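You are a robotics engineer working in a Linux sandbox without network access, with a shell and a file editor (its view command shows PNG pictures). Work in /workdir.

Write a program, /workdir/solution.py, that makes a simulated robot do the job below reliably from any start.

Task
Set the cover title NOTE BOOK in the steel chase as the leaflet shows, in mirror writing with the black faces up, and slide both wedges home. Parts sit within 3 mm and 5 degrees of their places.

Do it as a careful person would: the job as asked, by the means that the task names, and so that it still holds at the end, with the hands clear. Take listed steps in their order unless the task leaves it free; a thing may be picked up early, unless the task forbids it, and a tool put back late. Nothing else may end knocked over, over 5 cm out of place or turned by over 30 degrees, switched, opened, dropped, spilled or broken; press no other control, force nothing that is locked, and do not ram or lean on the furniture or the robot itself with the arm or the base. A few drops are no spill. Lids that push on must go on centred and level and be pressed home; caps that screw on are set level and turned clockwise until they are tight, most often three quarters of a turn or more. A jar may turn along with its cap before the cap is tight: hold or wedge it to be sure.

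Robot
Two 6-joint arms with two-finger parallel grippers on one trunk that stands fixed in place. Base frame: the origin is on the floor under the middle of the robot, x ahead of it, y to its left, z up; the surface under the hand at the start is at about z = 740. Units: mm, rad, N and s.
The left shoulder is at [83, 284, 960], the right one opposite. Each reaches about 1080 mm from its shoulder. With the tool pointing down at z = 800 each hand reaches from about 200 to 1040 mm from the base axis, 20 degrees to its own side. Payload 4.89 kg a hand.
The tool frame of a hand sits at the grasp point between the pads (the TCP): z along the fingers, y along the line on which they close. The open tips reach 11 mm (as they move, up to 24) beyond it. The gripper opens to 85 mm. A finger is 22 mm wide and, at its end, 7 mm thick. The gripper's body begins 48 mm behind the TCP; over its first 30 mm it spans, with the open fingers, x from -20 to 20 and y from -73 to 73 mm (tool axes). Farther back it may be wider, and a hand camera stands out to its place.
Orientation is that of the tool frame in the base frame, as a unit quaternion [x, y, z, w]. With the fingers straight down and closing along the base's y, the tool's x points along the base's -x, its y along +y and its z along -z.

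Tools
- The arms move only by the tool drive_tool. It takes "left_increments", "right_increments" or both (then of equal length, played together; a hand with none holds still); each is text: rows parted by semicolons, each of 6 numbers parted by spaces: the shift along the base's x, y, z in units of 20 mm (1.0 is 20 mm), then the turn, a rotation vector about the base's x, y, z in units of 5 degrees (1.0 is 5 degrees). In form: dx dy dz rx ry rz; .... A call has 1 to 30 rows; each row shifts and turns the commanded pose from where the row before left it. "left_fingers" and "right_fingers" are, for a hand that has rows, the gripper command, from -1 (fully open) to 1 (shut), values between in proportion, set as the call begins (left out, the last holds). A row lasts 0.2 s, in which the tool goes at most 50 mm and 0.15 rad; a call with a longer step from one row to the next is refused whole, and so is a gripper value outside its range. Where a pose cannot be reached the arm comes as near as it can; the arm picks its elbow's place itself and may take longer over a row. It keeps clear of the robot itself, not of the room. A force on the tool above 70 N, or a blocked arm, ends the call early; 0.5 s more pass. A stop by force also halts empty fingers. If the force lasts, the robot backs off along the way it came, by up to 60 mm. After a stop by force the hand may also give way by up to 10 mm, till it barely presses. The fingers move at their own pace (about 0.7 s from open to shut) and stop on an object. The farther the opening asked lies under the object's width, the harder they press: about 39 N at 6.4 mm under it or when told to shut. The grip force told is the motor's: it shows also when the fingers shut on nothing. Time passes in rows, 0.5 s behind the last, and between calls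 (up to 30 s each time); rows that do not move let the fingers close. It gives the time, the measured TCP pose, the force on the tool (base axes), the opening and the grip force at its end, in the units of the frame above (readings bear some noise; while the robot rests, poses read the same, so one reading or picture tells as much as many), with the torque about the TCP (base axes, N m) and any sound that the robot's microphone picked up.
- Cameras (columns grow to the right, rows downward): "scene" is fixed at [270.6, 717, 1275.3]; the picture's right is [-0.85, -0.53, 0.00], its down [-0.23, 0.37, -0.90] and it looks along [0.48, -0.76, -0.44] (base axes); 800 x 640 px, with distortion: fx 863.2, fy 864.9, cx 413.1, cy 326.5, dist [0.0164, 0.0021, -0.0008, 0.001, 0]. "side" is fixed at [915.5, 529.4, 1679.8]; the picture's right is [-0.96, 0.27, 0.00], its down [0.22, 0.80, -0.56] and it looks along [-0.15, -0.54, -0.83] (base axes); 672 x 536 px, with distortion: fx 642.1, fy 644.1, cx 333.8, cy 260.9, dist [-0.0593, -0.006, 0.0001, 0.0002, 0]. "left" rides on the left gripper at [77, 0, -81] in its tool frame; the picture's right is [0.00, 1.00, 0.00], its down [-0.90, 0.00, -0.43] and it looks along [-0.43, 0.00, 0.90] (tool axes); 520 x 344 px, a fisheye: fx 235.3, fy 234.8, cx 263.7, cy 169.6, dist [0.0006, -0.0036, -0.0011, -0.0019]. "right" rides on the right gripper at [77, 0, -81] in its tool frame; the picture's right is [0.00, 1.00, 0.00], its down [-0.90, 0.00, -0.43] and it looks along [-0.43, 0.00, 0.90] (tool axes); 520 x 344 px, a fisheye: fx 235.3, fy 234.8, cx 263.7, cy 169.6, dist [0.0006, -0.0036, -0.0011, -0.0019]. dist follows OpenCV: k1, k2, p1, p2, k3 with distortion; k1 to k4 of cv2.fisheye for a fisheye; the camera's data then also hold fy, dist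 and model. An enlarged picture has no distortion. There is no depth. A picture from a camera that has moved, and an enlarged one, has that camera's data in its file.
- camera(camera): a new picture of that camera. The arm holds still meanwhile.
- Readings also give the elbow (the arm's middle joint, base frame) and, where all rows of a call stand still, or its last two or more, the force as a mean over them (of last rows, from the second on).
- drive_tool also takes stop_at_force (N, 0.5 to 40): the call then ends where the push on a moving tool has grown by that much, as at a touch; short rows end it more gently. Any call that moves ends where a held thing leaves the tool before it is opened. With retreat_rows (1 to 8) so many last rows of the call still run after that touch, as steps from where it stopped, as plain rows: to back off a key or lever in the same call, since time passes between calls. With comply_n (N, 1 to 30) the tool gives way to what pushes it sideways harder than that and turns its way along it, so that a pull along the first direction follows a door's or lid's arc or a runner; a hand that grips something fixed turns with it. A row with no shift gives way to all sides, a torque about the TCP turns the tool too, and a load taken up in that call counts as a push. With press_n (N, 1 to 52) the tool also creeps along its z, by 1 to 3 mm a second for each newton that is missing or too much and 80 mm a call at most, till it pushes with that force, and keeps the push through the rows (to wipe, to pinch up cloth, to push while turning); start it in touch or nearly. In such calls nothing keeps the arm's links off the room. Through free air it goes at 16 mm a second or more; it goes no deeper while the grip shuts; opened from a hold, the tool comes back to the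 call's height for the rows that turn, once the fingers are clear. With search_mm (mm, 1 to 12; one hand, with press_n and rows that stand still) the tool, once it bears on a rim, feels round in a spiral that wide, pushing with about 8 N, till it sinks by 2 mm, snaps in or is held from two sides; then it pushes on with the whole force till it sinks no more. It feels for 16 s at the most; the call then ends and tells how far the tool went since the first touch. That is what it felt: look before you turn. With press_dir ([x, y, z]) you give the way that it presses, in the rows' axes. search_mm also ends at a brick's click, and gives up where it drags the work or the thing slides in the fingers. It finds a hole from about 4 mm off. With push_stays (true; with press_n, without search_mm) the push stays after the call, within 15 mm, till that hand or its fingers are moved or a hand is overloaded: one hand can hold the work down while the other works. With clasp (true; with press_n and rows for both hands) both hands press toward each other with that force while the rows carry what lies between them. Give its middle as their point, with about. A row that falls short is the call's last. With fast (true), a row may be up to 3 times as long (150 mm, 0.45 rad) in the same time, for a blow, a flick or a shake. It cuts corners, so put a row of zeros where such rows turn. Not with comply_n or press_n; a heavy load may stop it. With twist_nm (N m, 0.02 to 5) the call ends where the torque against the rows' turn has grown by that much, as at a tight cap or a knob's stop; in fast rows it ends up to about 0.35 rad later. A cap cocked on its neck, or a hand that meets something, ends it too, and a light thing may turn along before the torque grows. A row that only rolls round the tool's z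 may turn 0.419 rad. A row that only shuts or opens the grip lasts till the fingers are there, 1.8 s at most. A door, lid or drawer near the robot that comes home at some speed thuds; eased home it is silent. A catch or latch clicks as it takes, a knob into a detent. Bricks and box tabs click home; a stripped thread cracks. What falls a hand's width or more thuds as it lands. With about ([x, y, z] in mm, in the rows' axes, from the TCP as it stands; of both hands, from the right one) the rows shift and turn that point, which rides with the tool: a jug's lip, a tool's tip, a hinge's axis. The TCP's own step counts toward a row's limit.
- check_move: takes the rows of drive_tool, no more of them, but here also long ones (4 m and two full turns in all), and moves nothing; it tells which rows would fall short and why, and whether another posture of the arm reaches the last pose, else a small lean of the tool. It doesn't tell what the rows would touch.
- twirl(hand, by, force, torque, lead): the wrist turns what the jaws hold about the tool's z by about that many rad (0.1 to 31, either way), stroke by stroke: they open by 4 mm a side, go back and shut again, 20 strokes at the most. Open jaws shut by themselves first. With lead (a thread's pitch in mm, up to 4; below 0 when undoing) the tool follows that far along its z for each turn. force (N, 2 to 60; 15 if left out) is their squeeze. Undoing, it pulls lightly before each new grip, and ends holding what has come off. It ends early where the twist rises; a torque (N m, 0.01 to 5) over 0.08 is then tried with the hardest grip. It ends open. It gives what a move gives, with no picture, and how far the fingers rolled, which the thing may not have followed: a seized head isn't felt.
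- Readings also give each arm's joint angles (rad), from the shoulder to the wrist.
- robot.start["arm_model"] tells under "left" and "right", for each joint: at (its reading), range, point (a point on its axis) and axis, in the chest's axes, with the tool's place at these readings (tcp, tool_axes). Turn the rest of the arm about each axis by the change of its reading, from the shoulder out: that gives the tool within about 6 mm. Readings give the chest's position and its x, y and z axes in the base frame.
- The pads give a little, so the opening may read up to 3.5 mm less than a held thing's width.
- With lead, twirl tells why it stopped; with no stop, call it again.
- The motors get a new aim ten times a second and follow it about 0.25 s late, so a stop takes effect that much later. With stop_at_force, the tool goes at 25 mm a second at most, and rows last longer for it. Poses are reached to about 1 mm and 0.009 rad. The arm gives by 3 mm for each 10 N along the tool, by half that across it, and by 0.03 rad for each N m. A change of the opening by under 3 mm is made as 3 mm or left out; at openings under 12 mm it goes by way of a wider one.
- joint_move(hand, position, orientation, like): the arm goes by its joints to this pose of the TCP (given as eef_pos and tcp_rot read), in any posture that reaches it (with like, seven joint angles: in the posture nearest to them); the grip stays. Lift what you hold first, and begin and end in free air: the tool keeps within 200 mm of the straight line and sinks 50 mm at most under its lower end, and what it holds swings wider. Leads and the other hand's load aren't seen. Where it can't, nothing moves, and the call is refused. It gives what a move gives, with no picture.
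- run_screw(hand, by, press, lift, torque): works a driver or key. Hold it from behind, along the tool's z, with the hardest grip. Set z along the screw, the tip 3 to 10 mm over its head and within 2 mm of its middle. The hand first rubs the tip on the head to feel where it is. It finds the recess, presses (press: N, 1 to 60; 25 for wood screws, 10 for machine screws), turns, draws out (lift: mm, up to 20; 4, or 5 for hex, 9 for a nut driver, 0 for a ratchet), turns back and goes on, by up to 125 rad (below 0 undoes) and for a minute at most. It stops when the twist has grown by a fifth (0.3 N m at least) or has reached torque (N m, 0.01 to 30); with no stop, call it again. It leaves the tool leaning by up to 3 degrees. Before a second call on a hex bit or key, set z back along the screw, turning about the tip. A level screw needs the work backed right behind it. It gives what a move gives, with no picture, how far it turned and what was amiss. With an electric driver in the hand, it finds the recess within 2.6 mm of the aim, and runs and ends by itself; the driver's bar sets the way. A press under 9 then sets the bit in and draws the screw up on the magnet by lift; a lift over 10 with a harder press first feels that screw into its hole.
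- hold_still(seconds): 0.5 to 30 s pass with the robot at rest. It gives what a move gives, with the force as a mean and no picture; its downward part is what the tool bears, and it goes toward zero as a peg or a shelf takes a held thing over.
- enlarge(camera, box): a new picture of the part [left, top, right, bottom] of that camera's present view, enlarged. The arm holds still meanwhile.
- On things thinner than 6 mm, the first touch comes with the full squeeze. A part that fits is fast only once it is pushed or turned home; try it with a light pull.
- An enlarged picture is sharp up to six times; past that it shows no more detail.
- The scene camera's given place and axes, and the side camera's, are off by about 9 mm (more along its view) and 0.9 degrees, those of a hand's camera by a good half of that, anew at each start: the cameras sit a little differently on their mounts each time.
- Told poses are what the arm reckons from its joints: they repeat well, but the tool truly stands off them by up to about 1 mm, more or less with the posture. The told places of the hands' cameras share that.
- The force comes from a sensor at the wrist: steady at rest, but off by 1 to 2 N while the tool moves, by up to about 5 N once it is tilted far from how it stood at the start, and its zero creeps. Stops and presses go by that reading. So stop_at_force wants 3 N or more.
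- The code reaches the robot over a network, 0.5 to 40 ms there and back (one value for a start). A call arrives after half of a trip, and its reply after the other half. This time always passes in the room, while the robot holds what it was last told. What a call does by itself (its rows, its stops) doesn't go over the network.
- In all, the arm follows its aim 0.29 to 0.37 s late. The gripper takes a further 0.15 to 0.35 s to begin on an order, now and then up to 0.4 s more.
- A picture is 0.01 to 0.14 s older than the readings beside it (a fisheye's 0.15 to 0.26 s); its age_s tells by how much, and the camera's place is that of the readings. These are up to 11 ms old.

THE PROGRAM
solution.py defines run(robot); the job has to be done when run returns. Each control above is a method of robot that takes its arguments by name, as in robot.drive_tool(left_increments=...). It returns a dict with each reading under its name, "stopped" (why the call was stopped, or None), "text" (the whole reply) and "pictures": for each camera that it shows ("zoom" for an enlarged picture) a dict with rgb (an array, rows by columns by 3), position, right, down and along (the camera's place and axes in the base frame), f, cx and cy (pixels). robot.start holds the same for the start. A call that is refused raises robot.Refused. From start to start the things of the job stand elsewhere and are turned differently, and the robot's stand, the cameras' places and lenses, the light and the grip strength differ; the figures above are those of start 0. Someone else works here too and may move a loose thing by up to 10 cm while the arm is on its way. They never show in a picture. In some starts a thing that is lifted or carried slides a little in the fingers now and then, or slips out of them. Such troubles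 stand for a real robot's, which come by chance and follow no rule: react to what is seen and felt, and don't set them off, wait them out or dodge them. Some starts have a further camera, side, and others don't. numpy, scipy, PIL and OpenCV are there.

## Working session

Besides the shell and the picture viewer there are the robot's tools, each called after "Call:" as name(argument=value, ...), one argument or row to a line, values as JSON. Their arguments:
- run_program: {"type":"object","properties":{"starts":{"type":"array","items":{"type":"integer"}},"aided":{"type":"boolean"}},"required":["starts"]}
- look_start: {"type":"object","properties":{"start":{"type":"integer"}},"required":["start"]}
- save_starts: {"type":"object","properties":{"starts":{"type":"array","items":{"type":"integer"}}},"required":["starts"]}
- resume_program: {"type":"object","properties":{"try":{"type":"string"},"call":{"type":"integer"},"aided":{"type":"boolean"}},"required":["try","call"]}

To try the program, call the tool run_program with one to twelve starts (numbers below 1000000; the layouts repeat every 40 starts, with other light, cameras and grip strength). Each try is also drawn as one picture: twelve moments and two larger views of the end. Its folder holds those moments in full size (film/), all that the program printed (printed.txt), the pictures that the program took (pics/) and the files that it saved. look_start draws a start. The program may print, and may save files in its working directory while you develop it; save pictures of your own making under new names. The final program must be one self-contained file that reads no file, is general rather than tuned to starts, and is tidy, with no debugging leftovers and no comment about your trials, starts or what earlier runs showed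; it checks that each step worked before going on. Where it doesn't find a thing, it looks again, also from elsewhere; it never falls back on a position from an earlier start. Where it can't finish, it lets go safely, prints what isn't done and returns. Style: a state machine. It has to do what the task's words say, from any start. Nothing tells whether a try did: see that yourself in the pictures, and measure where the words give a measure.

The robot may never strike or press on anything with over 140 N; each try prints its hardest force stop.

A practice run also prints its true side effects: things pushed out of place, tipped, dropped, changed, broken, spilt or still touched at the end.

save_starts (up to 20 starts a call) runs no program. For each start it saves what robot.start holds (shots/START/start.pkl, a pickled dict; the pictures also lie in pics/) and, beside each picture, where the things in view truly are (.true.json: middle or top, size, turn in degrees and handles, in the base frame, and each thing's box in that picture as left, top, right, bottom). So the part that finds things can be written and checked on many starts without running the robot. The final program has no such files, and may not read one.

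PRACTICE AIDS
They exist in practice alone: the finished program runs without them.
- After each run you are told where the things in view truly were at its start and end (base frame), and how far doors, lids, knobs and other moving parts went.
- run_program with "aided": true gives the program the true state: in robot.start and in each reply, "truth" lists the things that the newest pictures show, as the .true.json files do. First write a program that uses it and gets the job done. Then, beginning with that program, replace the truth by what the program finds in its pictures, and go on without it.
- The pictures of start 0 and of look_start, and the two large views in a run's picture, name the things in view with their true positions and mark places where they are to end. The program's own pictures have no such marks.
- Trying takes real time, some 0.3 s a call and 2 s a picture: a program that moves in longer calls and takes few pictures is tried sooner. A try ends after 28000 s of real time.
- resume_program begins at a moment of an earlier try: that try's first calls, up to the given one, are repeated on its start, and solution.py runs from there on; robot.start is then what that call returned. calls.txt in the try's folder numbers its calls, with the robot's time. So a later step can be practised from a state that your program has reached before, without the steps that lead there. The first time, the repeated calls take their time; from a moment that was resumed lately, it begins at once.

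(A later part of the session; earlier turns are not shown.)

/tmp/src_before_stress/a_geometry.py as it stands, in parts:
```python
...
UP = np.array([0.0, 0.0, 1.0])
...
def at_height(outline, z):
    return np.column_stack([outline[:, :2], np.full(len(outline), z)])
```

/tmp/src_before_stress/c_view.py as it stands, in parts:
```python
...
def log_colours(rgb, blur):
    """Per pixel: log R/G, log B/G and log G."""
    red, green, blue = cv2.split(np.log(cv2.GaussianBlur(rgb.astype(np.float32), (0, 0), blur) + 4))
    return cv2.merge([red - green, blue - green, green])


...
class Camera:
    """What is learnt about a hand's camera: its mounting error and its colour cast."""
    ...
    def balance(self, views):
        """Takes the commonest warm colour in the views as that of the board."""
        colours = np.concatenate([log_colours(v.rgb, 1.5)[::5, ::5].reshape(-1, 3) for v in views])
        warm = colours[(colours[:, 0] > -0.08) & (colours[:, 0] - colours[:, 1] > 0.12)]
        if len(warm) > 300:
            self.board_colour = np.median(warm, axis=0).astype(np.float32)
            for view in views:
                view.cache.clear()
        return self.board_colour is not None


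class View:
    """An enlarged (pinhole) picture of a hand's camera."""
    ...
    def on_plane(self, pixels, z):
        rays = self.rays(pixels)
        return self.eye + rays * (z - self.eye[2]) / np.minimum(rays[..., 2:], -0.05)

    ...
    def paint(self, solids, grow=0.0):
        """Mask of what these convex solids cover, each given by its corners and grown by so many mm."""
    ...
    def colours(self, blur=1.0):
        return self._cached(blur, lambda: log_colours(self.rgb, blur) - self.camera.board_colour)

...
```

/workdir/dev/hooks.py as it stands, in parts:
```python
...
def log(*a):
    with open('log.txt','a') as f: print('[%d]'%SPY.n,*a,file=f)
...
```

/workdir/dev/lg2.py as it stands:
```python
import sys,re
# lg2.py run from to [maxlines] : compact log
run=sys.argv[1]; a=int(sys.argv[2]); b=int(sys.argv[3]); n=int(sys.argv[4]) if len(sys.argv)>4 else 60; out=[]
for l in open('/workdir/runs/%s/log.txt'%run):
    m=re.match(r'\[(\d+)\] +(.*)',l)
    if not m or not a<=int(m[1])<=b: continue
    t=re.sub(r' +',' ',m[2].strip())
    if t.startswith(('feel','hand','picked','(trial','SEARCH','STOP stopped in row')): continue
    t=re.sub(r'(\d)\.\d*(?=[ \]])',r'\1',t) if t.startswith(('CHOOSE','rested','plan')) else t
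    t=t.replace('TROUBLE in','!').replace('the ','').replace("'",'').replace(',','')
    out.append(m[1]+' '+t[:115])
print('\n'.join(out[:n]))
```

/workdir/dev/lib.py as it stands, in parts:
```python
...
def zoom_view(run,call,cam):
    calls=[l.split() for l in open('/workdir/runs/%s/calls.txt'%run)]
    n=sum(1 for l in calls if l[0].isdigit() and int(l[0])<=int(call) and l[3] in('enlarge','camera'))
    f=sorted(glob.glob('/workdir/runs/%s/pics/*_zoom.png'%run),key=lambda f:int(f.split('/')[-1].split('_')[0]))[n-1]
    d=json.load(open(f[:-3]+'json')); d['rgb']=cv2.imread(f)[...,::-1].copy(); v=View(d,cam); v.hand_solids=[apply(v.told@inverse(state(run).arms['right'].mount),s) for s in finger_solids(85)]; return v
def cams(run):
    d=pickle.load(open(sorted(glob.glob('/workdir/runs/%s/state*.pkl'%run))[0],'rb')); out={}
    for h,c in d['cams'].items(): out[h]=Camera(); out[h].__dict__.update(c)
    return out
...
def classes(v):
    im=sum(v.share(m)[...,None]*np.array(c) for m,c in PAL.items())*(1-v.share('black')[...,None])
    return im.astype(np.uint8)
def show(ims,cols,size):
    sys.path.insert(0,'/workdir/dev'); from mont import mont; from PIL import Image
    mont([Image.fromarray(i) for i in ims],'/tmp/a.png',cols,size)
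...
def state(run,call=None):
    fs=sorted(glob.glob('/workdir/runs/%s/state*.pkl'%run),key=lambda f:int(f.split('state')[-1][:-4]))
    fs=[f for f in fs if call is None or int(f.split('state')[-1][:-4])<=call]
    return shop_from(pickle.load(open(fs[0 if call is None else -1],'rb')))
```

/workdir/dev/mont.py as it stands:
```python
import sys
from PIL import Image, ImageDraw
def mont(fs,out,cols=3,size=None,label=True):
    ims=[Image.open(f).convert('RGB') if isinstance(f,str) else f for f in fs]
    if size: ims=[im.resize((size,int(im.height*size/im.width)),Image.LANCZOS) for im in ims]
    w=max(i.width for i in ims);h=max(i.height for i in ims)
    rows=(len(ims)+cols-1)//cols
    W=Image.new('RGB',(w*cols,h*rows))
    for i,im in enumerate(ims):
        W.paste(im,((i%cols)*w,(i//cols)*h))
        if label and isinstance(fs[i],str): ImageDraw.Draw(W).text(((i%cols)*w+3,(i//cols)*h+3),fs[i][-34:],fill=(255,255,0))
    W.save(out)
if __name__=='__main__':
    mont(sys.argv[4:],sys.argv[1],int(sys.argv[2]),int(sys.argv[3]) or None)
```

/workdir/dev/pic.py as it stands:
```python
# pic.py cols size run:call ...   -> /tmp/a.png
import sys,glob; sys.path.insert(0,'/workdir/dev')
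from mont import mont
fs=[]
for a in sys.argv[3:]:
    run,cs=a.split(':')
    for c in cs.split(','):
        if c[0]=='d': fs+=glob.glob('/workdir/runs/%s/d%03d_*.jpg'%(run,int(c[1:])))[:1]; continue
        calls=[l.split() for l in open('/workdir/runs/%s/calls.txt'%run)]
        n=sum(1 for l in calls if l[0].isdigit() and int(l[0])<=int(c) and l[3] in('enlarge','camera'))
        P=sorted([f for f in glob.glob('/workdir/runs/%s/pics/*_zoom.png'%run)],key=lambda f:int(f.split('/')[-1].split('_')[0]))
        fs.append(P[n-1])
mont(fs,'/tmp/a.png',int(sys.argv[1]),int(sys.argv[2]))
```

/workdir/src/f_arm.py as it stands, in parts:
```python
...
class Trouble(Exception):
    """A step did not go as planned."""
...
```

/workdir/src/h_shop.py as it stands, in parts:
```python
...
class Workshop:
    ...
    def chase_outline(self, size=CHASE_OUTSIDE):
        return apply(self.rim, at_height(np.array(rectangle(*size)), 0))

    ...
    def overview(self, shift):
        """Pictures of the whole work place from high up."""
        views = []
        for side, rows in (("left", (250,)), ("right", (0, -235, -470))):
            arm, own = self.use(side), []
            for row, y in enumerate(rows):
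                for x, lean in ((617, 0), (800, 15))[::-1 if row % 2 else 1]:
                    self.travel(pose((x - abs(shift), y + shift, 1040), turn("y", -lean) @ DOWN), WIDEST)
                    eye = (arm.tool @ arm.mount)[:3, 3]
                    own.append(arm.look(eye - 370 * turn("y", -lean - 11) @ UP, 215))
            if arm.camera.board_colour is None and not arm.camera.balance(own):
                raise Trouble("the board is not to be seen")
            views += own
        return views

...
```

```bash
cd /workdir; export OMP_NUM_THREADS=1 OPENBLAS_NUM_THREADS=1; python3 dev/lg2.py 019_start1015 0 300 80
```

```text
49 calib ([ 681.2 -170.1 772. ] np.float64(-89.95)) [ 4.4 -2.4 -7. ] [ 0. -0.3 -0. ] [([681.0 -170.0 761.0] -90.0)]
49 calib ([ 681. -170. 772.] np.float64(-90.05)) [-3.2 -0.6 -0.4] [-0.1 0. 0. ] [([681.0 -170.0 761.0] -90.0)]
49 stock +[(or 807 44 973) (or 835 -88 1088) (br 714 17 588) (br 699 207 687) (br 564 -270 746) (br 601 192 807) (br 8
49 SURVEY [ 559. -591. 883. 273.] level 753.0 20
49 CHOOSE 0 bar [ 831 -409 765 ] e 13
53 rec 2 r bar r0.77 [ 831.4 -409.8 762. ] yaw 90 face 1 tilt 0 low 753.0 | T bar d[0.4 0.2 1. ] yaw-0.0 tilt 0
53 plan right face None merit 2 w 20 open 34 lean 0 tip [ 0 0 -3]
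70 push bar v 1
72 at bar r0.99 [-0.1 -0.5] 0.0deg | T bar d[0.2 1. 1. ] yaw+0.1 tilt 0
72 CHOOSE 1 block [ 606 -361 765 ] e 1
76 rec 2 r block r0.83 [ 606.2 -362.1 762. ] yaw 56 face 0 tilt 180 low 753.0 | T block d[ 0.2 -0.1 1. ] yaw-0.3 tilt 
76 plan right face None merit 2 w 58 open 72 lean 0 tip [2 0 3]
93 push block v 1
95 at block r0.95 [-0.3 0.1] 0.0deg | T block d[-0. 0.3 1. ] yaw+0.1 tilt 0
95 CHOOSE 2 spacer None e 1
113 stock +[(or 807 44 1067) (or 835 -86 1178) (or 852 71 128) (br 714 17 614) (br 700 207 769) (br 562 -268 712) (br 6
113 SURVEY [ 559. -591. 883. 273.] level 753.0 19
115 CHOOSE 2 spacer [633 -8 765 ] e 14
119 rec 2 r spacer r0.95 [632.9 -7.2 762.5] yaw 74 face 1 tilt 0 low 753.0 | T spacer d[-0.1 -0.2 1.5] yaw+0.2 tilt 0
119 plan right face None merit 2 w 25 open 39 lean 0 tip [-5 0 -5]
123 ! pick : part slipped out of fingers
128 stock +[(le 637 -93 298) (le 633 -14 435) (le 626 -130 109)]
128 CHOOSE 2 spacer [637 -93 765 ] e 17
134 CHOOSE 2 spacer [ 626 -130 765 ] e 18
140 CHOOSE 2 spacer [633 -14 765 ] e 19
144 rec 2 r spacer r0.95 [632.4 -14.2 762.5] yaw 109 face 0 tilt 180 low 753.0 | T spacer d[ 0.4 -0.2 1.5] yaw-0.1 tilt
144 plan right face None merit 2 w 25 open 39 lean 0 tip [-5 0 5]
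161 push spacer v 1
163 at spacer r0.96 [-0. 0.2] 0.0deg | T spacer d[0.3 0.2 1.5] yaw+0.1 tilt 0
163 CHOOSE 3 E [ 562 -268 765 ] e 1
167 rec 2 r O r0.90 [ 563.1 -270.1 763.5] yaw -80 face 1 tilt 0 low 753.0 | T o d[ 0.1 -0.1 1. ] yaw+0.4 tilt 0
167 CHOOSE 3 E [714 17 765 ] e 2
171 rec 2 r B r0.89 [713.9 17. 763.5] yaw -55 face 1 tilt 0 low 753.0 | T b d[-0.1 0. 1. ] yaw-0.3 tilt 0
171 CHOOSE 3 E [816 89 765 ] e 3
176 rec 2 l E r0.78 [816.6 89.7 763.5] yaw 134 face 1 tilt 0 low 753.0 | T e d[-0.4 -0.3 1. ] yaw-0.1 tilt 0
176 stock +[(wa 828 77 2103) (be 796 83 2921) (be 768 108 112)]
176 DRAG [816.6 89.7 763.5] 1
176 CHOOSE 3 E [700 207 765 ] e 4
180 rec 2 l O r0.80 [698.7 207.8 763.5] yaw -84 face 1 tilt 0 low 753.0 | T o d[-0.3 -0.2 1. ] yaw+0.7 tilt 0
180 stock +[(be 746 167 561)]
180 CHOOSE 3 E [813 204 765 ] e 5
184 rec 2 l O r0.78 [814.8 203.1 763.5] yaw -68 face 1 tilt 0 low 753.0 | T o d[-0.2 0.1 1. ] yaw-0.2 tilt 0
184 stock +[(wa 769 212 627) (be 801 195 3978) (be 845 199 1455)]
184 CHOOSE 3 E [ 817 -235 765 ] e 6
189 rec 2 r K r0.89 [ 817.1 -236. 763.5] yaw 113 face 1 tilt 0 low 753.0 | T k d[ 0.1 -0. 1. ] yaw+0.5 tilt 0
189 CHOOSE 3 E [816 89 763] e 7
194 rec 2 l wedge r0.86 [806.9 43.6 763. ] yaw 89 face 0 tilt 180 low 753.0
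194 stock +[(wa 808 21 2691) (be 761 48 743)]
194 CHOOSE 3 E [816 89 763] e 8
200 stock +[(wa 829 46 1039) (wa 744 -75 3342) (be 705 58 1771) (be 666 -8 7871) (be 879 -171 963) (be 608 171 2275)] -
200 CHOOSE 3 E [744 -75 765 ] e 9
207 stock -[(wa 828 77 2103) (be 796 83 2921) (be 768 108 112) (be 761 48 743) (wa 829 46 1039) (be 705 58 1771) (be 66
207 CHOOSE 3 E [816 89 763] e 10
212 rec 2 l T r0.83 [860.7 62.6 763.5] yaw 49 face 1 tilt 0 low 753.0 | T t d[-0.3 -0.4 1. ] yaw+0.1 tilt 0
212 stock +[(wa 863 38 708) (wa 859 85 1073) (wa 826 51 1357) (be 845 56 4674) (be 873 6 96)]
212 CHOOSE 3 E [816 89 763] e 11
216 rec 2 l block r0.39 [716. 224.6 701.5] yaw 174 face 2 tilt 50 low 671.2 | T o d[ 17. 16.6 -62.5] yaw+79.0 tilt 0
218 rec 3 l block r0.37 [715.1 224.6 702. ] yaw -18 face 2 tilt 134 low 673.4 | T o d[ 16.1 16.6 -62. ] yaw+66.6 tilt 0
220 rec 4 l block r0.36 [706. 220.9 744.4] yaw -6 face 1 tilt 0 low 735.4 | T o d[ 7. 12.9 -19.6] yaw+79.1 tilt 0
222 rec 5 l bar r0.29 [654.9 163. 750. ] yaw -98 face 1 tilt 0 low 741.0 | T n d[ 53.9 -30. -14. ] yaw+87.5 tilt 0
226 stock +[(wa 807 65 1316) (wa 679 -61 581) (wa 646 -61 404) (wa 620 -59 411) (wa 715 -81 7696) (be 805 136 1288) (be
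226 CHOOSE 3 E [716 -81 765] e 12
233 stock -[(wa 826 51 1357) (be 845 56 4674) (be 873 6 96) (wa 807 65 1316) (wa 679 -61 581) (wa 646 -61 404) (wa 620 
233 CHOOSE 3 E [816 89 763] e 13
238 rec 2 l bar r0.36 [829.3 141. 751. ] yaw 105 face 2 tilt 90 low 741.0 | T e d[ 12.3 51. -13. ] yaw-29.4 tilt 0
240 rec 3 l bar r0.37 [810.4 132. 763. ] yaw -100 face 4 tilt 90 low 753.0 | T e d[-6.6 42. -1. ] yaw-54.0 tilt 0
242 rec 4 l bar r0.38 [781.4 53.6 763. ] yaw -124 face 4 tilt 90 low 753.0 | T e d[-35.6 -36.4 -1. ] yaw-77.5 tilt 0
244 rec 5 l bar r0.38 [807. 126.2 763. ] yaw -94 face 4 tilt 90 low 753.0 | T e d[-10. 36.2 -1. ] yaw-47.5 tilt 0
248 stock +[(wa 717 209 737) (wa 830 44 769) (wa 763 -62 560) (be 820 228 419) (be 712 133 7954) (be 616 139 1654) (be 
248 CHOOSE 3 E [816 89 763] e 14
252 rec 2 l block r0.37 [804.2 68.3 756. ] yaw -2 face 3 tilt 90 low 741.0 | T e d[-12.8 -21.7 -8. ] yaw+43.8 tilt 0
254 rec 3 l block r0.33 [807.4 113. 771.6] yaw -90 face 2 tilt 106 low 741.0 | T e d[-9.6 23. 7.6] yaw-44.3 tilt 0
256 rec 4 l block r0.37 [803.7 87.9 768. ] yaw -159 face 3 tilt 90 low 753.0 | T e d[-13.3 -2.1 4. ] yaw+67.0 tilt 0
258 rec 5 l bar r0.37 [797.2 -25.6 754.1] yaw 103 face 1 tilt 0 low 745.1 | T b d[ 83.2 -42.6 -9.9] yaw-22.1 tilt 0
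262 stock +[(wa 827 78 719) (wa 759 204 1190) (wa 819 184 694) (be 845 51 5725) (be 798 66 8932) (be 871 -13 229) (be 6
262 CHOOSE 3 E [816 89 763] e 15
269 stock +[(le 750 212 423)] -[(wa 742 218 1600) (be 746 167 561) (be 845 199 1455) (be 608 171 2275) (be 848 152 6436
269 CHOOSE 3 E [816 89 763] e 16
275 stock -[(be 659 181 4652)]
275 CHOOSE 3 E [816 89 763] e 17
```

```bash
cd /workdir; export OMP_NUM_THREADS=1 OPENBLAS_NUM_THREADS=1; head -12 runs/019_start1015/calls.txt | cut -c1-90; cat > /tmp/t1.py <<'E'
exec(open('/workdir/dev/lib.py').read())
run='019_start1015'; C=cams(run); print({h:c.board_colour for h,c in C.items()})
calls=[l.split() for l in open('/workdir/runs/%s/calls.txt'%run)]
E=[int(l[0]) for l in calls if l[0].isdigit() and l[3]=='enlarge']; print(E[:24])
vs=[zoom_view(run,c,C['left']) for c in (E[0],E[1],E[15],176)]+[zoom_view(run,E[2],C['right'])]
show([v.rgb for v in vs]+[classes(v) for v in vs],5,310)
import os
for r in sorted(glob.glob('/workdir/runs/01[4679]_start*')):
    c=cams(os.path.basename(r)); print(os.path.basename(r),c['left'].board_colour.round(2),c['right'].board_colour.round(2))
E
python3 /tmp/t1.py
```

```text
1 2.3 s drive_tool
2 4.5 s drive_tool
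3 6.6 s drive_tool
4 6.6 s enlarge
5 8.5 s drive_tool
6 8.5 s enlarge
7 11.2 s drive_tool
8 14.4 s drive_tool
9 14.4 s enlarge
10 16.3 s drive_tool
11 16.3 s enlarge
12 18.4 s drive_tool
{'left': array([ 0.09785819, -0.26836038,  4.673071  ], dtype=float32), 'right': array([ 0.16659117, -0.26542664,  4.897975  ], dtype=float32)}
[4, 6, 9, 11, 13, 15, 17, 19, 25, 27, 30, 32, 34, 36, 39, 41, 43, 45, 47, 49, 51, 53, 59, 72]
014_start0 [ 0.07 -0.17  5.14] [ 0.05 -0.18  5.  ]
014_start16 [ 0.12 -0.24  5.09] [ 0.1  -0.21  4.99]
014_start21 [ 0.13 -0.23  5.03] [ 0.13 -0.23  4.95]
014_start25 [ 0.04 -0.16  5.02] [ 0.04 -0.14  4.93]
014_start27 [ 0.1  -0.19  5.16] [ 0.13 -0.2   5.13]
014_start29 [ 0.06 -0.16  4.96] [ 0.05 -0.16  4.88]
016_start12 [ 0.07 -0.19  5.05] [ 0.09 -0.19  4.96]
016_start19 [ 0.12 -0.22  5.23] [ 0.1  -0.21  5.14]
016_start26 [ 0.07 -0.17  5.05] [ 0.1  -0.21  5.12]
016_start28 [ 0.07 -0.19  5.45] [ 0.1  -0.17  5.14]
016_start31 [ 0.09 -0.17  5.1 ] [ 0.11 -0.21  4.95]
016_start32 [ 0.13 -0.25  5.04] [ 0.12 -0.26  4.79]
016_start33 [ 0.13 -0.23  5.03] [ 0.09 -0.23  4.96]
016_start35 [ 0.09 -0.21  5.14] [ 0.12 -0.2   4.96]
016_start7 [ 0.09 -0.2   4.94] [ 0.05 -0.11  5.12]
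016_start74 [ 0.07 -0.18  4.89] [ 0.04 -0.19  4.84]
017_start123 [ 0.08 -0.19  5.17] [ 0.08 -0.2   4.99]
017_start164 [ 0.07 -0.18  5.33] [ 0.07 -0.19  5.06]
017_start205 [ 0.09 -0.14  5.26] [ 0.04 -0.12  5.08]
017_start246 [ 0.16 -0.23  4.93] [ 0.11 -0.2   4.97]
017_start288 [ 0.1  -0.19  4.88] [ 0.11 -0.19  4.75]
017_start329 [ 0.12 -0.18  5.13] [ 0.15 -0.19  4.97]
017_start370 [ 0.08 -0.15  5.09] [ 0.09 -0.16  5.04]
017_start41 [ 0.13 -0.22  5.22] [ 0.13 -0.22  5.14]
017_start411 [ 0.05 -0.16  5.21] [ 0.1  -0.19  4.98]
017_start453 [ 0.13 -0.25  4.87] [ 0.1  -0.21  4.79]
017_start494 [ 0.11 -0.25  5.09] [ 0.09 -0.26  5.06]
017_start82 [ 0.11 -0.21  5.17] [ 0.07 -0.18  5.07]
019_start1015 [ 0.1  -0.27  4.67] [ 0.17 -0.27  4.9 ]
019_start1057 [ 0.05 -0.16  5.1 ] [ 0.11 -0.2   4.95]
019_start876 [ 0.07 -0.18  4.9 ] [ 0.05 -0.17  4.84]
019_start917 [ 0.1  -0.19  4.91] [ 0.12 -0.21  4.78]
019_start958 [ 0.11 -0.15  5.17] [ 0.1  -0.15  5.03]
019_start999 [ 0.11 -0.19  5.1 ] [ 0.09 -0.2   5.01]
```

View /tmp/a.png

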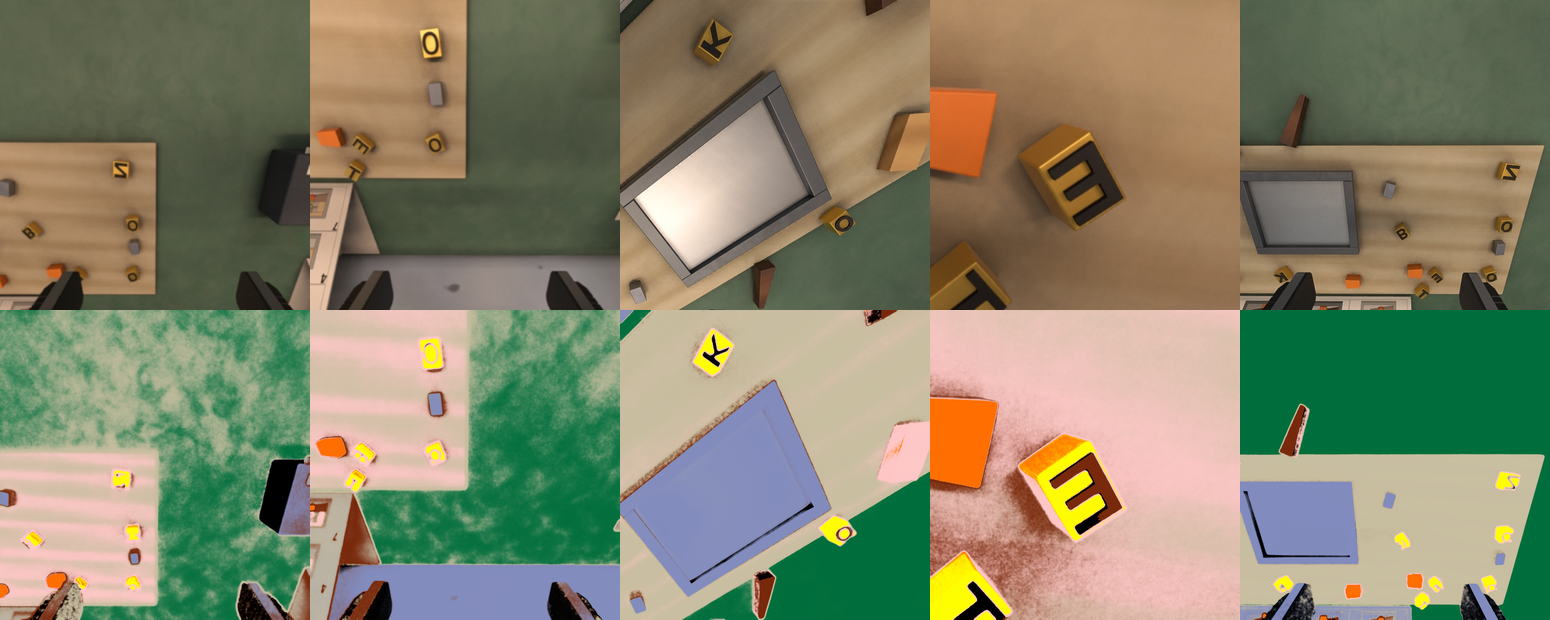

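```bash
cd /workdir; export OMP_NUM_THREADS=1 OPENBLAS_NUM_THREADS=1; cat > dev/t_cast.py <<'E'
exec(open('/workdir/dev/lib.py').read())
import os
def pics(run):
    return sorted(glob.glob('/workdir/runs/%s/pics/*_zoom.png'%run),key=lambda f:int(f.split('/')[-1].split('_')[0]))
def load(f,cam):
    d=json.load(open(f[:-3]+'json')); d['rgb']=cv2.imread(f)[...,::-1].copy(); return View(d,cam),d
if __name__=='__main__':
  print(json.load(open(pics('019_start1015')[0][:-3]+'json')).keys())
  for r in sorted(glob.glob('/workdir/runs/01[46789]_start*')):
    run=os.path.basename(r); w=state(run); C=cams(run); out={'left':[],'right':[]}
    for i,f in enumerate(pics(run)[:110]):
        v,d=load(f,C['right']); side=d.get('camera') or d.get('of')
        v.camera=C[side] if side in C else None
        if v.camera is None: print(d); raise SystemExit
        m=v.paint([w.site.board])&~v.paint([np.concatenate([w.chase_outline(),w.chase_outline()-19*UP]),w.site.leaflet],8)
        if m.mean()<0.4: continue
        out[side].append(np.median(v.colours()[m][::7],axis=0))
    print(run,*['%s %d a %.2f %.2f b %.2f %.2f l %.2f %.2f |'%(s[0],len(o),*np.percentile(o,[2,98],axis=0).T.ravel()) for s,o in out.items() if o])
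E
python3 dev/t_cast.py
```

```text
dict_keys(['position', 'right', 'down', 'along', 'f', 'cx', 'cy', 'age_s'])
{'position': [540.4, 249.7, 1121.4], 'right': [-0.0018, 1.0, -0.0003], 'down': [0.9029, 0.0017, 0.4298], 'along': [0.4298, 0.0004, -0.9029], 'f': 352.2, 'cx': 259.0, 'cy': 383.1, 'age_s': 0.232, 'rgb': array([[[ 99, 122, 108],
        [ 94, 122, 106],
        [ 98, 127, 111],
        ...,
        [105, 135, 115],
        [105, 136, 118],
        [101, 131, 113]],

       [[102, 129, 110],
        [102, 130, 110],
        [101, 129, 111],
        ...,
        [101, 130, 114],
        [104, 133, 116],
        [102, 133, 115]],

       [[102, 129, 111],
        [103, 131, 113],
        [101, 129, 112],
        ...,
        [101, 128, 112],
        [101, 130, 113],
        [100, 127, 112]],

       ...,

       [[186, 172, 145],
        [182, 169, 141],
        [183, 170, 140],
        ...,
        [ 71,  80,  74],
        [ 89,  96,  89],
        [ 99, 105,  97]],

       [[187, 178, 153],
        [183, 174, 147],
        [188, 177, 150],
        ...,
        [ 80,  87,  82],
        [ 92,  95,  88],
        [168, 173, 163]],

       [[109, 108,  83],
        [117, 112,  88],
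        [118, 112,  88],
        ...,
        [ 87,  95,  88],
        [105, 107,  99],
        [184, 183, 178]]], shape=(520, 520, 3), dtype=uint8)}
```

```bash
cd /workdir; export OMP_NUM_THREADS=1 OPENBLAS_NUM_THREADS=1; cat > dev/t_cast.py <<'E'
exec(open('/workdir/dev/lib.py').read())
import os,re
def pics(run):
    """(call, side, file) of the zoom pictures whose side is known"""
    F=sorted(glob.glob('/workdir/runs/%s/pics/*_zoom.png'%run),key=lambda f:int(f.split('/')[-1].split('_')[0]))
    E=[int(l.split()[0]) for l in open('/workdir/runs/%s/calls.txt'%run) if l.split()[0].isdigit() and l.split()[3]=='enlarge']
    side=dict(enumerate('ll'+'r'*12+'l'*6))
    for l in open('/workdir/runs/%s/log.txt'%run):
        m=re.match(r'\[(\d+)\] +rec (\d) (l|r)',l)
        if m: i=E.index(int(m[1])); side[i]=side[i-1]=m[3]
    return [(E[i],{'l':'left','r':'right'}[s],F[i]) for i,s in sorted(side.items())]
def load(f,cam):
    d=json.load(open(f[:-3]+'json')); d['rgb']=cv2.imread(f)[...,::-1].copy(); return View(d,cam)
if __name__=='__main__':
  for r in sorted(glob.glob('/workdir/runs/01[46789]_start*')):
    run=os.path.basename(r); w=state(run); C=cams(run); out={'left':[],'right':[]}
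    for c,side,f in pics(run)[:90]:
        v=load(f,C[side])
        m=v.paint([w.site.board])&~v.paint([np.concatenate([w.chase_outline(),w.chase_outline()-19*UP]),w.site.leaflet],8)
        if m.mean()<0.25: continue
        out[side].append(np.median(v.colours()[m][::7],axis=0))
    print(run[9:].ljust(4),*['%s a%+d%+d b%+d%+d l%+d%+d |'%(s[0],*(100*np.percentile(o,[3,97],axis=0)).T.ravel()) for s,o in out.items() if o])
E
python3 dev/t_cast.py
```

```text
0    l a-2+0 b-1+1 l-34+3 | r a-1+2 b-1+1 l-22+13 |
16   l a-1+1 b-2+2 l-30+5 | r a+0+2 b-5+0 l-28+15 |
21   l a+0+2 b-1+0 l-20+4 | r a+0+1 b-2+1 l-19+20 |
25   l a+0+0 b+0+2 l-27+8 | r a-1+0 b-1+1 l-16+14 |
27   l a+0+3 b-1+0 l-15+5 | r a-3+1 b-2+0 l-26+4 |
29   l a-1+0 b+0+0 l-19+9 | r a+0+1 b+0+1 l-18+9 |
12   l a+0+2 b-1+1 l-18+5 | r a-3+1 b-2+1 l-20+11 |
19   l a-2+0 b+0+1 l-36+4 | r a+0+3 b-2+0 l-21+18 |
26   l a+0+3 b-5+1 l-41+7 | r a-2+1 b-2+3 l-29+13 |
28   l a-2+6 b-1+2 l-47+5 | r a-4+1 b-2+1 l-29+34 |
31   l a-16+2 b-5+3 l-78+0 | r a-2+1 b-3+4 l-21+15 |
32   l a-1+1 b-1+0 l-47+0 | r a-4+1 b-2+1 l-27+19 |
33   l a-4+1 b-1+1 l-23+7 | r a-1+4 b-1+2 l-29+9 |
35   l a+0+4 b+0+0 l-24-2 | r a-4+1 b-2+1 l-20+16 |
7    l a-3+1 b-2+10 l-33+19 | r a-32+3 b-10+4 l-57+11 |
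74   l a-3+1 b-1+0 l-29+2 | r a-1+2 b-1+1 l-21+11 |
123  l a+0+1 b-2+0 l-33-3 | r a-1+0 b+0+1 l-27+15 |
164  l a+0+0 b-1+0 l-48+8 | r a+0+1 b-2+1 l-16+19 |
205  l a-5+0 b+0+2 l-26+0 | r a-1+4 b-2+1 l-14+21 |
246  l a-4+1 b-2+3 l-22+13 | r a-1+4 b-3+1 l-20+11 |
288  l a+0+1 b+0+0 l-23+9 | r a+0+0 b-1+1 l-9+20 |
329  l a+0+2 b-2+0 l-27+3 | r a-3+1 b-2+1 l-23+17 |
370  l a+0+0 b-1+0 l-30+5 | r a-1+0 b+0+2 l-34+15 |
41   l a+0+0 b-1+0 l-23+5 | r a-1+1 b-2+1 l-22+15 |
411  l a+0+4 b-3+0 l-49-7 | r a-5+1 b-1+2 l-20+10 |
453  l a-3+1 b-1+5 l-27+9 | r a-1+3 b-4+3 l-22+15 |
494  l a-2+0 b-1+0 l-18+5 | r a+0+2 b-4+0 l-16+13 |
82   l a-4+0 b-1+3 l-32+3 | r a+0+4 b-3+0 l-24+14 |Traceback (most recent call last):
  File "/workdir/dev/t_cast.py", line 17, in <module>
    for c,side,f in pics(run)[:90]:
                    ~~~~^^^^^
  File "/workdir/dev/t_cast.py", line 10, in pics
    if m: i=E.index(int(m[1])); side[i]=side[i-1]=m[3]
            ~~~~~~~^^^^^^^^^^^
ValueError: 115 is not in list
```

```bash
cd /workdir; export OMP_NUM_THREADS=1 OPENBLAS_NUM_THREADS=1; sed -i 's/if m: i=E.index/if m and int(m[1]) in E: i=E.index/' dev/t_cast.py; cat > /tmp/t1.py <<'E'
__name__='x'
exec(open('/workdir/dev/t_cast.py').read())
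for run,n in (('019_start1015',44),):
    w=state(run); C=cams(run)
    for c,side,f in pics(run)[:n]:
        v=load(f,C[side]); big=np.concatenate([w.site.board,w.site.board-12*UP])
        m=v.paint([w.site.board])&~v.paint([np.concatenate([w.chase_outline(),w.chase_outline()-19*UP]),w.site.leaflet],8)
        t=v.paint([at_height(w.site.table,741)])&~v.paint([big,w.site.leaflet],10)
        raw=log_colours(v.rgb,1.0); g=lambda m:(100*np.median(raw[m],axis=0)).astype(int) if m.mean()>.05 else ''
        print(c,side[0],v.on_plane(np.array([260.,260]),753)[:2].astype(int),'board',g(m),'table',g(t))
E
python3 /tmp/t1.py
```

```text
4 l [581 248] board [ 22 -30 487] table [ -7 -26 456]
6 l [838 248] board [ 22 -30 495] table [ -9 -25 450]
9 r [577   3] board [ 17 -27 489] table [-12 -23 465]
11 r [834   4] board [ 17 -28 493] table [-16 -24 444]
13 r [ 833 -232] board [ 17 -28 483] table 
15 r [ 575 -230] board [ 17 -27 488] table [-12 -22 469]
17 r [ 576 -465] board [ 17 -27 485] table [-13 -22 444]
19 r [ 834 -467] board [ 17 -27 499] table [-18 -21 429]
25 r [ 679 -167] board [ 22 -30 487] table [ -4 -25 458]
27 r [ 671 -184] board [ 23 -30 473] table [ -7 -27 452]
30 r [ 679 -180] board [ 23 -30 476] table [ -3 -25 452]
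32 r [ 688 -167] board [ 23 -30 475] table 
34 r [ 682 -164] board [ 23 -30 474] table [ -5 -26 447]
36 r [ 632 -136] board [ 23 -31 478] table [ -2 -25 444]
39 l [ 682 -173] board [ 16 -27 483] table 
41 l [ 682 -236] board [ 17 -27 485] table [-15 -23 458]
43 l [ 689 -177] board [ 16 -26 481] table [-11 -22 465]
45 l [ 684 -171] board [ 17 -27 489] table [-13 -23 458]
47 l [ 696 -163] board [ 17 -27 503] table 
49 l [ 629 -185] board [ 17 -27 485] table [-11 -23 456]
51 r [ 799 -363] board [ 17 -28 493] table [-16 -22 426]
53 r [ 800 -445] board [ 18 -27 479] table [-20 -18 407]
74 r [ 591 -339] board [ 17 -28 484] table [ -9 -22 452]
76 r [ 585 -370] board [ 17 -26 478] table [-13 -23 462]
117 r [624   7] board [ 17 -27 506] table 
119 r [622  -9] board [ 17 -27 498] table 
142 r [625   2] board [ 17 -27 505] table 
144 r [622 -16] board [ 17 -27 498] table 
165 r [ 558 -249] board [ 17 -28 494] table [-10 -22 466]
167 r [ 549 -271] board [ 18 -28 476] table [-13 -22 450]
169 r [715  36] board [ 17 -28 492] table 
171 r [701  19] board [ 17 -28 496] table 
174 l [813  73] board [ 24 -32 471] table 
176 l [811  97] board [ 24 -32 477] table 
178 l [698 191] board [ 23 -31 493] table 
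180 l [690 210] board [ 23 -31 481] table 
182 l [811 188] board [ 22 -30 486] table 
184 l [806 209] board [ 22 -30 487] table 
187 r [ 803 -219] board [ 17 -29 496] table 
189 r [ 804 -244] board [ 18 -29 493] table 
192 l [802  27] board [ 23 -32 491] table 
194 l [808  51] board [ 24 -31 452] table 
210 l [857  46] board [ 24 -32 475] table 
212 l [867  71] board [ 24 -30 445] table 
```

```bash
cd /workdir; export OMP_NUM_THREADS=1 OPENBLAS_NUM_THREADS=1; sed -i "s/'ll'+'r'\*12+'l'\*6/'ll'+'r'*6+'l'*6+'r'*6/" dev/t_cast.py; cat > /tmp/ed.py <<'E'
import sys; sys.path.insert(0,'/workdir/dev'); from sub import sub
sub('src/c_view.py','''        """Takes the commonest warm colour in the views as that of the board."""
        colours = np.concatenate([log_colours(v.rgb, 1.5)[::5, ::5].reshape(-1, 3) for v in views])
        warm = colours[(colours[:, 0] > -0.08) & (colours[:, 0] - colours[:, 1] > 0.12)]
        if len(warm) > 300:
            self.board_colour = np.median(warm, axis=0).astype(np.float32)
            for view in views:
                view.cache.clear()
        return self.board_colour is not None
''','''        """Takes the warmest colour that fills much of the views as that of the board."""
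        colours = np.concatenate([log_colours(v.rgb, 1.5)[::5, ::5].reshape(-1, 3) for v in views])
        warmth = colours[:, 0] - 0.5 * colours[:, 1]
        self.board_colour = np.median(colours[np.abs(warmth - np.percentile(warmth, 92)) < 0.08], axis=0)
''')
sub('src/h_shop.py','''            if arm.camera.board_colour is None and not arm.camera.balance(own):
                raise Trouble("the board is not to be seen")
''','''            if self.site is None:
                arm.camera.balance(own)
''')
E
python3 /tmp/ed.py; cat dev/data.py | head -20; cat > /tmp/t1.py <<'E'
__name__='x'
exec(open('/workdir/dev/t_cast.py').read())
rows=[]
for r in sorted(glob.glob('/workdir/runs/01[46789]_start*')):
    run=os.path.basename(r); w=state(run); C=cams(run); P=pics(run)
    for side,sl in (('left',slice(0,2)),('right',slice(2,8))):
        vs=[load(f,C[side]) for c,s,f in P[sl]]; cam=Camera(); cam.balance(vs)
        ms=[v.paint([w.site.board])&~v.paint([np.concatenate([w.chase_outline(),w.chase_outline()-19*UP]),w.site.leaflet],8) for v in vs]
        geo=np.median(np.concatenate([log_colours(v.rgb,1.5)[m] for v,m in zip(vs,ms)]),axis=0)
        rows.append([*(cam.board_colour-geo),*(cam.board_colour-C[side].board_colour),np.mean(ms)])
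        if np.abs(rows[-1][3:5]).max()>0.015: print(run,side,np.round(rows[-1],3))
print(cam.board_colour.dtype); print(np.percentile(rows,[0,5,50,95,100],axis=0).round(3))
E
python3 /tmp/t1.py
```

```text
import pickle,glob,numpy as np,sys
sys.path.insert(0,'/workdir/dev')
from PIL import Image
from mont import mont
def load(s):
    f=sorted(glob.glob(f'/workdir/data/{s}.pkl'))[-1]
    return pickle.load(open(f,'rb'))
def show(arrs,cols=4,size=None,out='/workdir/dev/m.png'):
    mont([Image.fromarray(np.ascontiguousarray(a)) for a in arrs],out,cols,size)
016_start28 left [ 0.046 -0.014 -0.038  0.017 -0.007  0.     0.22 ]
019_start1015 left [ 0.001 -0.001  0.023  0.129 -0.039  0.256  0.295]
float32
[[-0.001 -0.014 -0.038 -0.004 -0.039  0.     0.159]
 [-0.001 -0.     0.003 -0.002 -0.007  0.007  0.169]
 [-0.     0.001  0.009 -0.     0.001  0.018  0.348]
 [ 0.     0.002  0.02   0.005  0.007  0.037  0.388]
 [ 0.046  0.002  0.028  0.129  0.008  0.256  0.392]]
```

```bash
cd /workdir; export OMP_NUM_THREADS=1 OPENBLAS_NUM_THREADS=1; python3 dev/lg2.py 019_start958 537 610 40 | cut -c1-125; echo; python3 dev/lg2.py 019_start1057 207 270 30 | cut -c1-125; echo; python3 dev/lg2.py 019_start958 264 290 14 | cut -c1-125;  python3 dev/pic.py 4 380 019_start958:540,562,568,570 019_start1057:210,263,269,271
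```

```text
537 INJECTED B ON TOP
537 ! carry : part slipped out of fingers
542 CHOOSE 12 B None e 4
560 stock +[(or 741 -74 909) (or 807 -294 1098) (br 679 -165 119) (wa 534 -435 1214) (wa 624 -450 4553)]
560 SURVEY [ 511. -591. 833. 253.] level 752.9 5
562 NOT at T r0.64 [0. 0.1] 0.0deg | T t d[0.7 1. 0.9] yaw-0.2 tilt 0
562 at O r0.80 [0.5 0.5] 0.0deg | T o d[0.3 0.6 0.9] yaw-0.2 tilt 0
564 NOT at T r0.68 [0. 0.1] 0.0deg | T t d[0.6 1. 0.9] yaw-0.3 tilt 0
564 CHOOSE 4 T [ 663 -159 770] e 17
568 rec 2 r N r0.72 [ 669.4 -164.5 757.7] yaw 117 face 5 tilt 103 low 740.9 | T t d[ 6.3 -3. -13.6] yaw+26.7 tilt 0
570 rec 3 r T r0.54 [ 682.3 -162.5 769.5] yaw -24 face 2 tilt 68 low 752.9 | T bar d[ -4.2 -11.8 2.1] yaw+66.1 tilt 0
572 rec 4 r K r0.50 [ 680.9 -168.7 773.9] yaw -78 face 2 tilt 127 low 752.9 | T bar d[ -6.1 -17.3 5. ] yaw+12.4 tilt 0
574 rec 5 r E r0.50 [ 683. -149. 776.7] yaw -172 face 4 tilt 82 low 759.9 | T bar d[-2.9 1.5 8.9] yaw-82.0 tilt 0
578 stock -[(br 679 -165 119)]
578 CHOOSE 4 T [ 663 -159 770] e 18
582 rec 2 r rule r0.63 [ 659.9 -156.7 811. ] yaw -10 face 3 tilt 93 low 759.9 | T b d[-4.8 8. 16.9] yaw+77.0 tilt 0
584 rec 3 r T r0.64 [ 672.6 -157.5 768.7] yaw 128 face 4 tilt 96 low 752.9 | T t d[ 8.4 1.6 -2.5] yaw+38.2 tilt 0
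586 rec 4 r T r0.64 [ 659.3 -166.5 772.8] yaw -47 face 4 tilt 118 low 752.9 | T t d[-2.5 -5.8 1.1] yaw+42.8 tilt 0
586 stock +[(br 677 -170 479)]
586 DRAG [ 659.3 -166.5 772.8] 2
586 CHOOSE 4 T [ 659 -166 772] e 19
590 rec 2 r O r0.75 [ 663.6 -168.8 756.1] yaw 114 face 5 tilt 104 low 740.9 | T t d[ 0.6 -7.3 -15.3] yaw+24.3 tilt 0
592 rec 3 r K r0.67 [ 682.8 -178.1 768.5] yaw -91 face 4 tilt 104 low 752.9 | T o d[21.3 2.9 -2.8] yaw-1.2 tilt 0
594 rec 4 r B r0.66 [ 651.9 -151. 758.7] yaw 57 face 4 tilt 108 low 740.9 | T e d[-12.3 -9.1 -12.7] yaw-32.6 tilt 0
594 stock +[(or 649 -164 168) (br 694 -163 1176)] -[(br 677 -170 479)]
594 CHOOSE 4 T [ 694 -163 764] e 20
602 rec 2 r N r0.73 [ 661.4 -161.3 770.5] yaw -57 face 3 tilt 104 low 752.9 | T t d[-1.5 0.2 -0.9] yaw+33.2 tilt 0
602 stock +[(br 678 -161 909)] -[(B 651 -150 394) (or 649 -164 168)]
602 DRAG [ 661.4 -161.3 770.5] 1
602 CHOOSE 4 T [ 679 -161 791] e 21
610 rec 2 r O r0.72 [ 662.4 -185.8 755.7] yaw -1 face 2 tilt 83 low 740.9 | T o d[ -0.7 -6.3 -15.2] yaw+89.0 tilt 0
610 stock +[(br 676 -166 443)] -[(O 662 -185 457)]
610 CHOOSE 4 T [ 676 -166 791] e 22

207 INJECTED O ON TOP
207 ! carry : part slipped out of fingers
212 stock +[(br 687 -117 216)]
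212 CHOOSE 5 O [ 687 -118 765] e 4
218 CHOOSE 5 O [563 2 765] e 5
222 rec 2 r N r0.86 [563.1 2.8 763.6] yaw -112 face 1 tilt 0 low 753.1 | T n d[ 0.1 -0.2 1.1] yaw+0.4 tilt 0
222 CHOOSE 5 O [ 847 -206 765] e 6
226 rec 2 r K r0.93 [ 847.9 -207.3 763.6] yaw 167 face 1 tilt 0 low 753.1 | T k d[-0.1 -0.3 1.1] yaw+0.3 tilt 0
226 CHOOSE 5 O [863 142 765] e 7
231 rec 2 l O r0.86 [864.9 141.2 763.6] yaw 173 face 1 tilt 0 low 753.1 | T o d[-0.1 0.2 1.1] yaw+0.1 tilt 0
231 plan left face 1 merit 2 w 21 open 36 lean 0 tip [ 0 0 -3]
239 rested [465 44 751]
239 CHOOSE 5 O [465 44 751] e 8
244 rec 2 r O r1.03 [465.6 43.6 751.6] yaw 90 face 1 tilt 0 low 741.1 | T o d[-0.4 -0.4 1.1] yaw+0.1 tilt 0
244 plan right face None merit 2 w 25 open 39 lean 0 tip [ 4 0 -5]
261 push O v 1
263 NOT at E r0.78 [0.3 0.2] 0.0deg | T e d[ 0.5 -0.2 1.1] yaw+0.1 tilt 0
263 NOT at T r0.73 [0.2 0.2] 0.0deg | T t d[ 0.5 -0.1 1.1] yaw+0.1 tilt 0
263 at O r0.93 [0.1 0.2] 0.0deg | T o d[0.5 0.1 1.1] yaw+0.1 tilt 0
265 NOT at E r0.62 [0.3 0.2] 0.0deg | T e d[ 0.9 -0.6 1.1] yaw-0.0 tilt 0
265 NOT at T r0.76 [0.2 0.2] 0.0deg | T t d[ 0.9 -0.5 1.1] yaw-0.0 tilt 0
265 CHOOSE 3 E [713 -91 770] e 9
269 rec 2 r E r0.64 [710.6 -91.8 769.1] yaw 118 face 4 tilt 94 low 753.1 | T e d[-3.7 -1.5 -2.1] yaw+27.8 tilt 0

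264 INJECTED rule ON TOP
264 ! carry : part slipped out of fingers
269 stock +[(br 671 -235 335) (br 652 -248 530) (br 481 -237 1161)]
269 CHOOSE 7 rule [ 671 -235 764] e 4
273 rec 2 r T r0.64 [ 667.2 -207. 765.4] yaw 58 face 4 tilt 90 low 752.9 | T n d[ 2.9 -0.2 -5.6] yaw-31.5 tilt 0
275 rec 3 r rule r0.63 [ 668.4 -200.6 792.2] yaw 88 face 5 tilt 95 low 740.9 | T rule d[ 5. -4. -1.9] yaw-3.6 tilt 0
277 rec 4 r T r0.64 [ 676.4 -205.4 772.7] yaw 57 face 4 tilt 118 low 752.9 | T n d[12.5 1.5 1. ] yaw-33.3 tilt 0
277 stock +[(br 643 -215 1009) (br 692 -223 1994)] -[(T 676 -205 420)]
277 CHOOSE 7 rule [ 643 -216 764] e 5
283 stock +[(br 673 -233 357)] -[(br 692 -223 1994) (T 676 -205 420)]
283 CHOOSE 7 rule [ 673 -233 764] e 6
287 rec 2 r rule r0.69 [ 667.7 -206.5 792.7] yaw 124 face 5 tilt 101 low 740.9 | T rule d[ 6.1 -9. -1.6] yaw+31.8 tilt 
289 rec 3 r E r0.63 [ 664.5 -212. 766.9] yaw 130 face 5 tilt 103 low 752.9 | T n d[ 1.5 -4.5 -4.5] yaw+40.1 tilt 0
```

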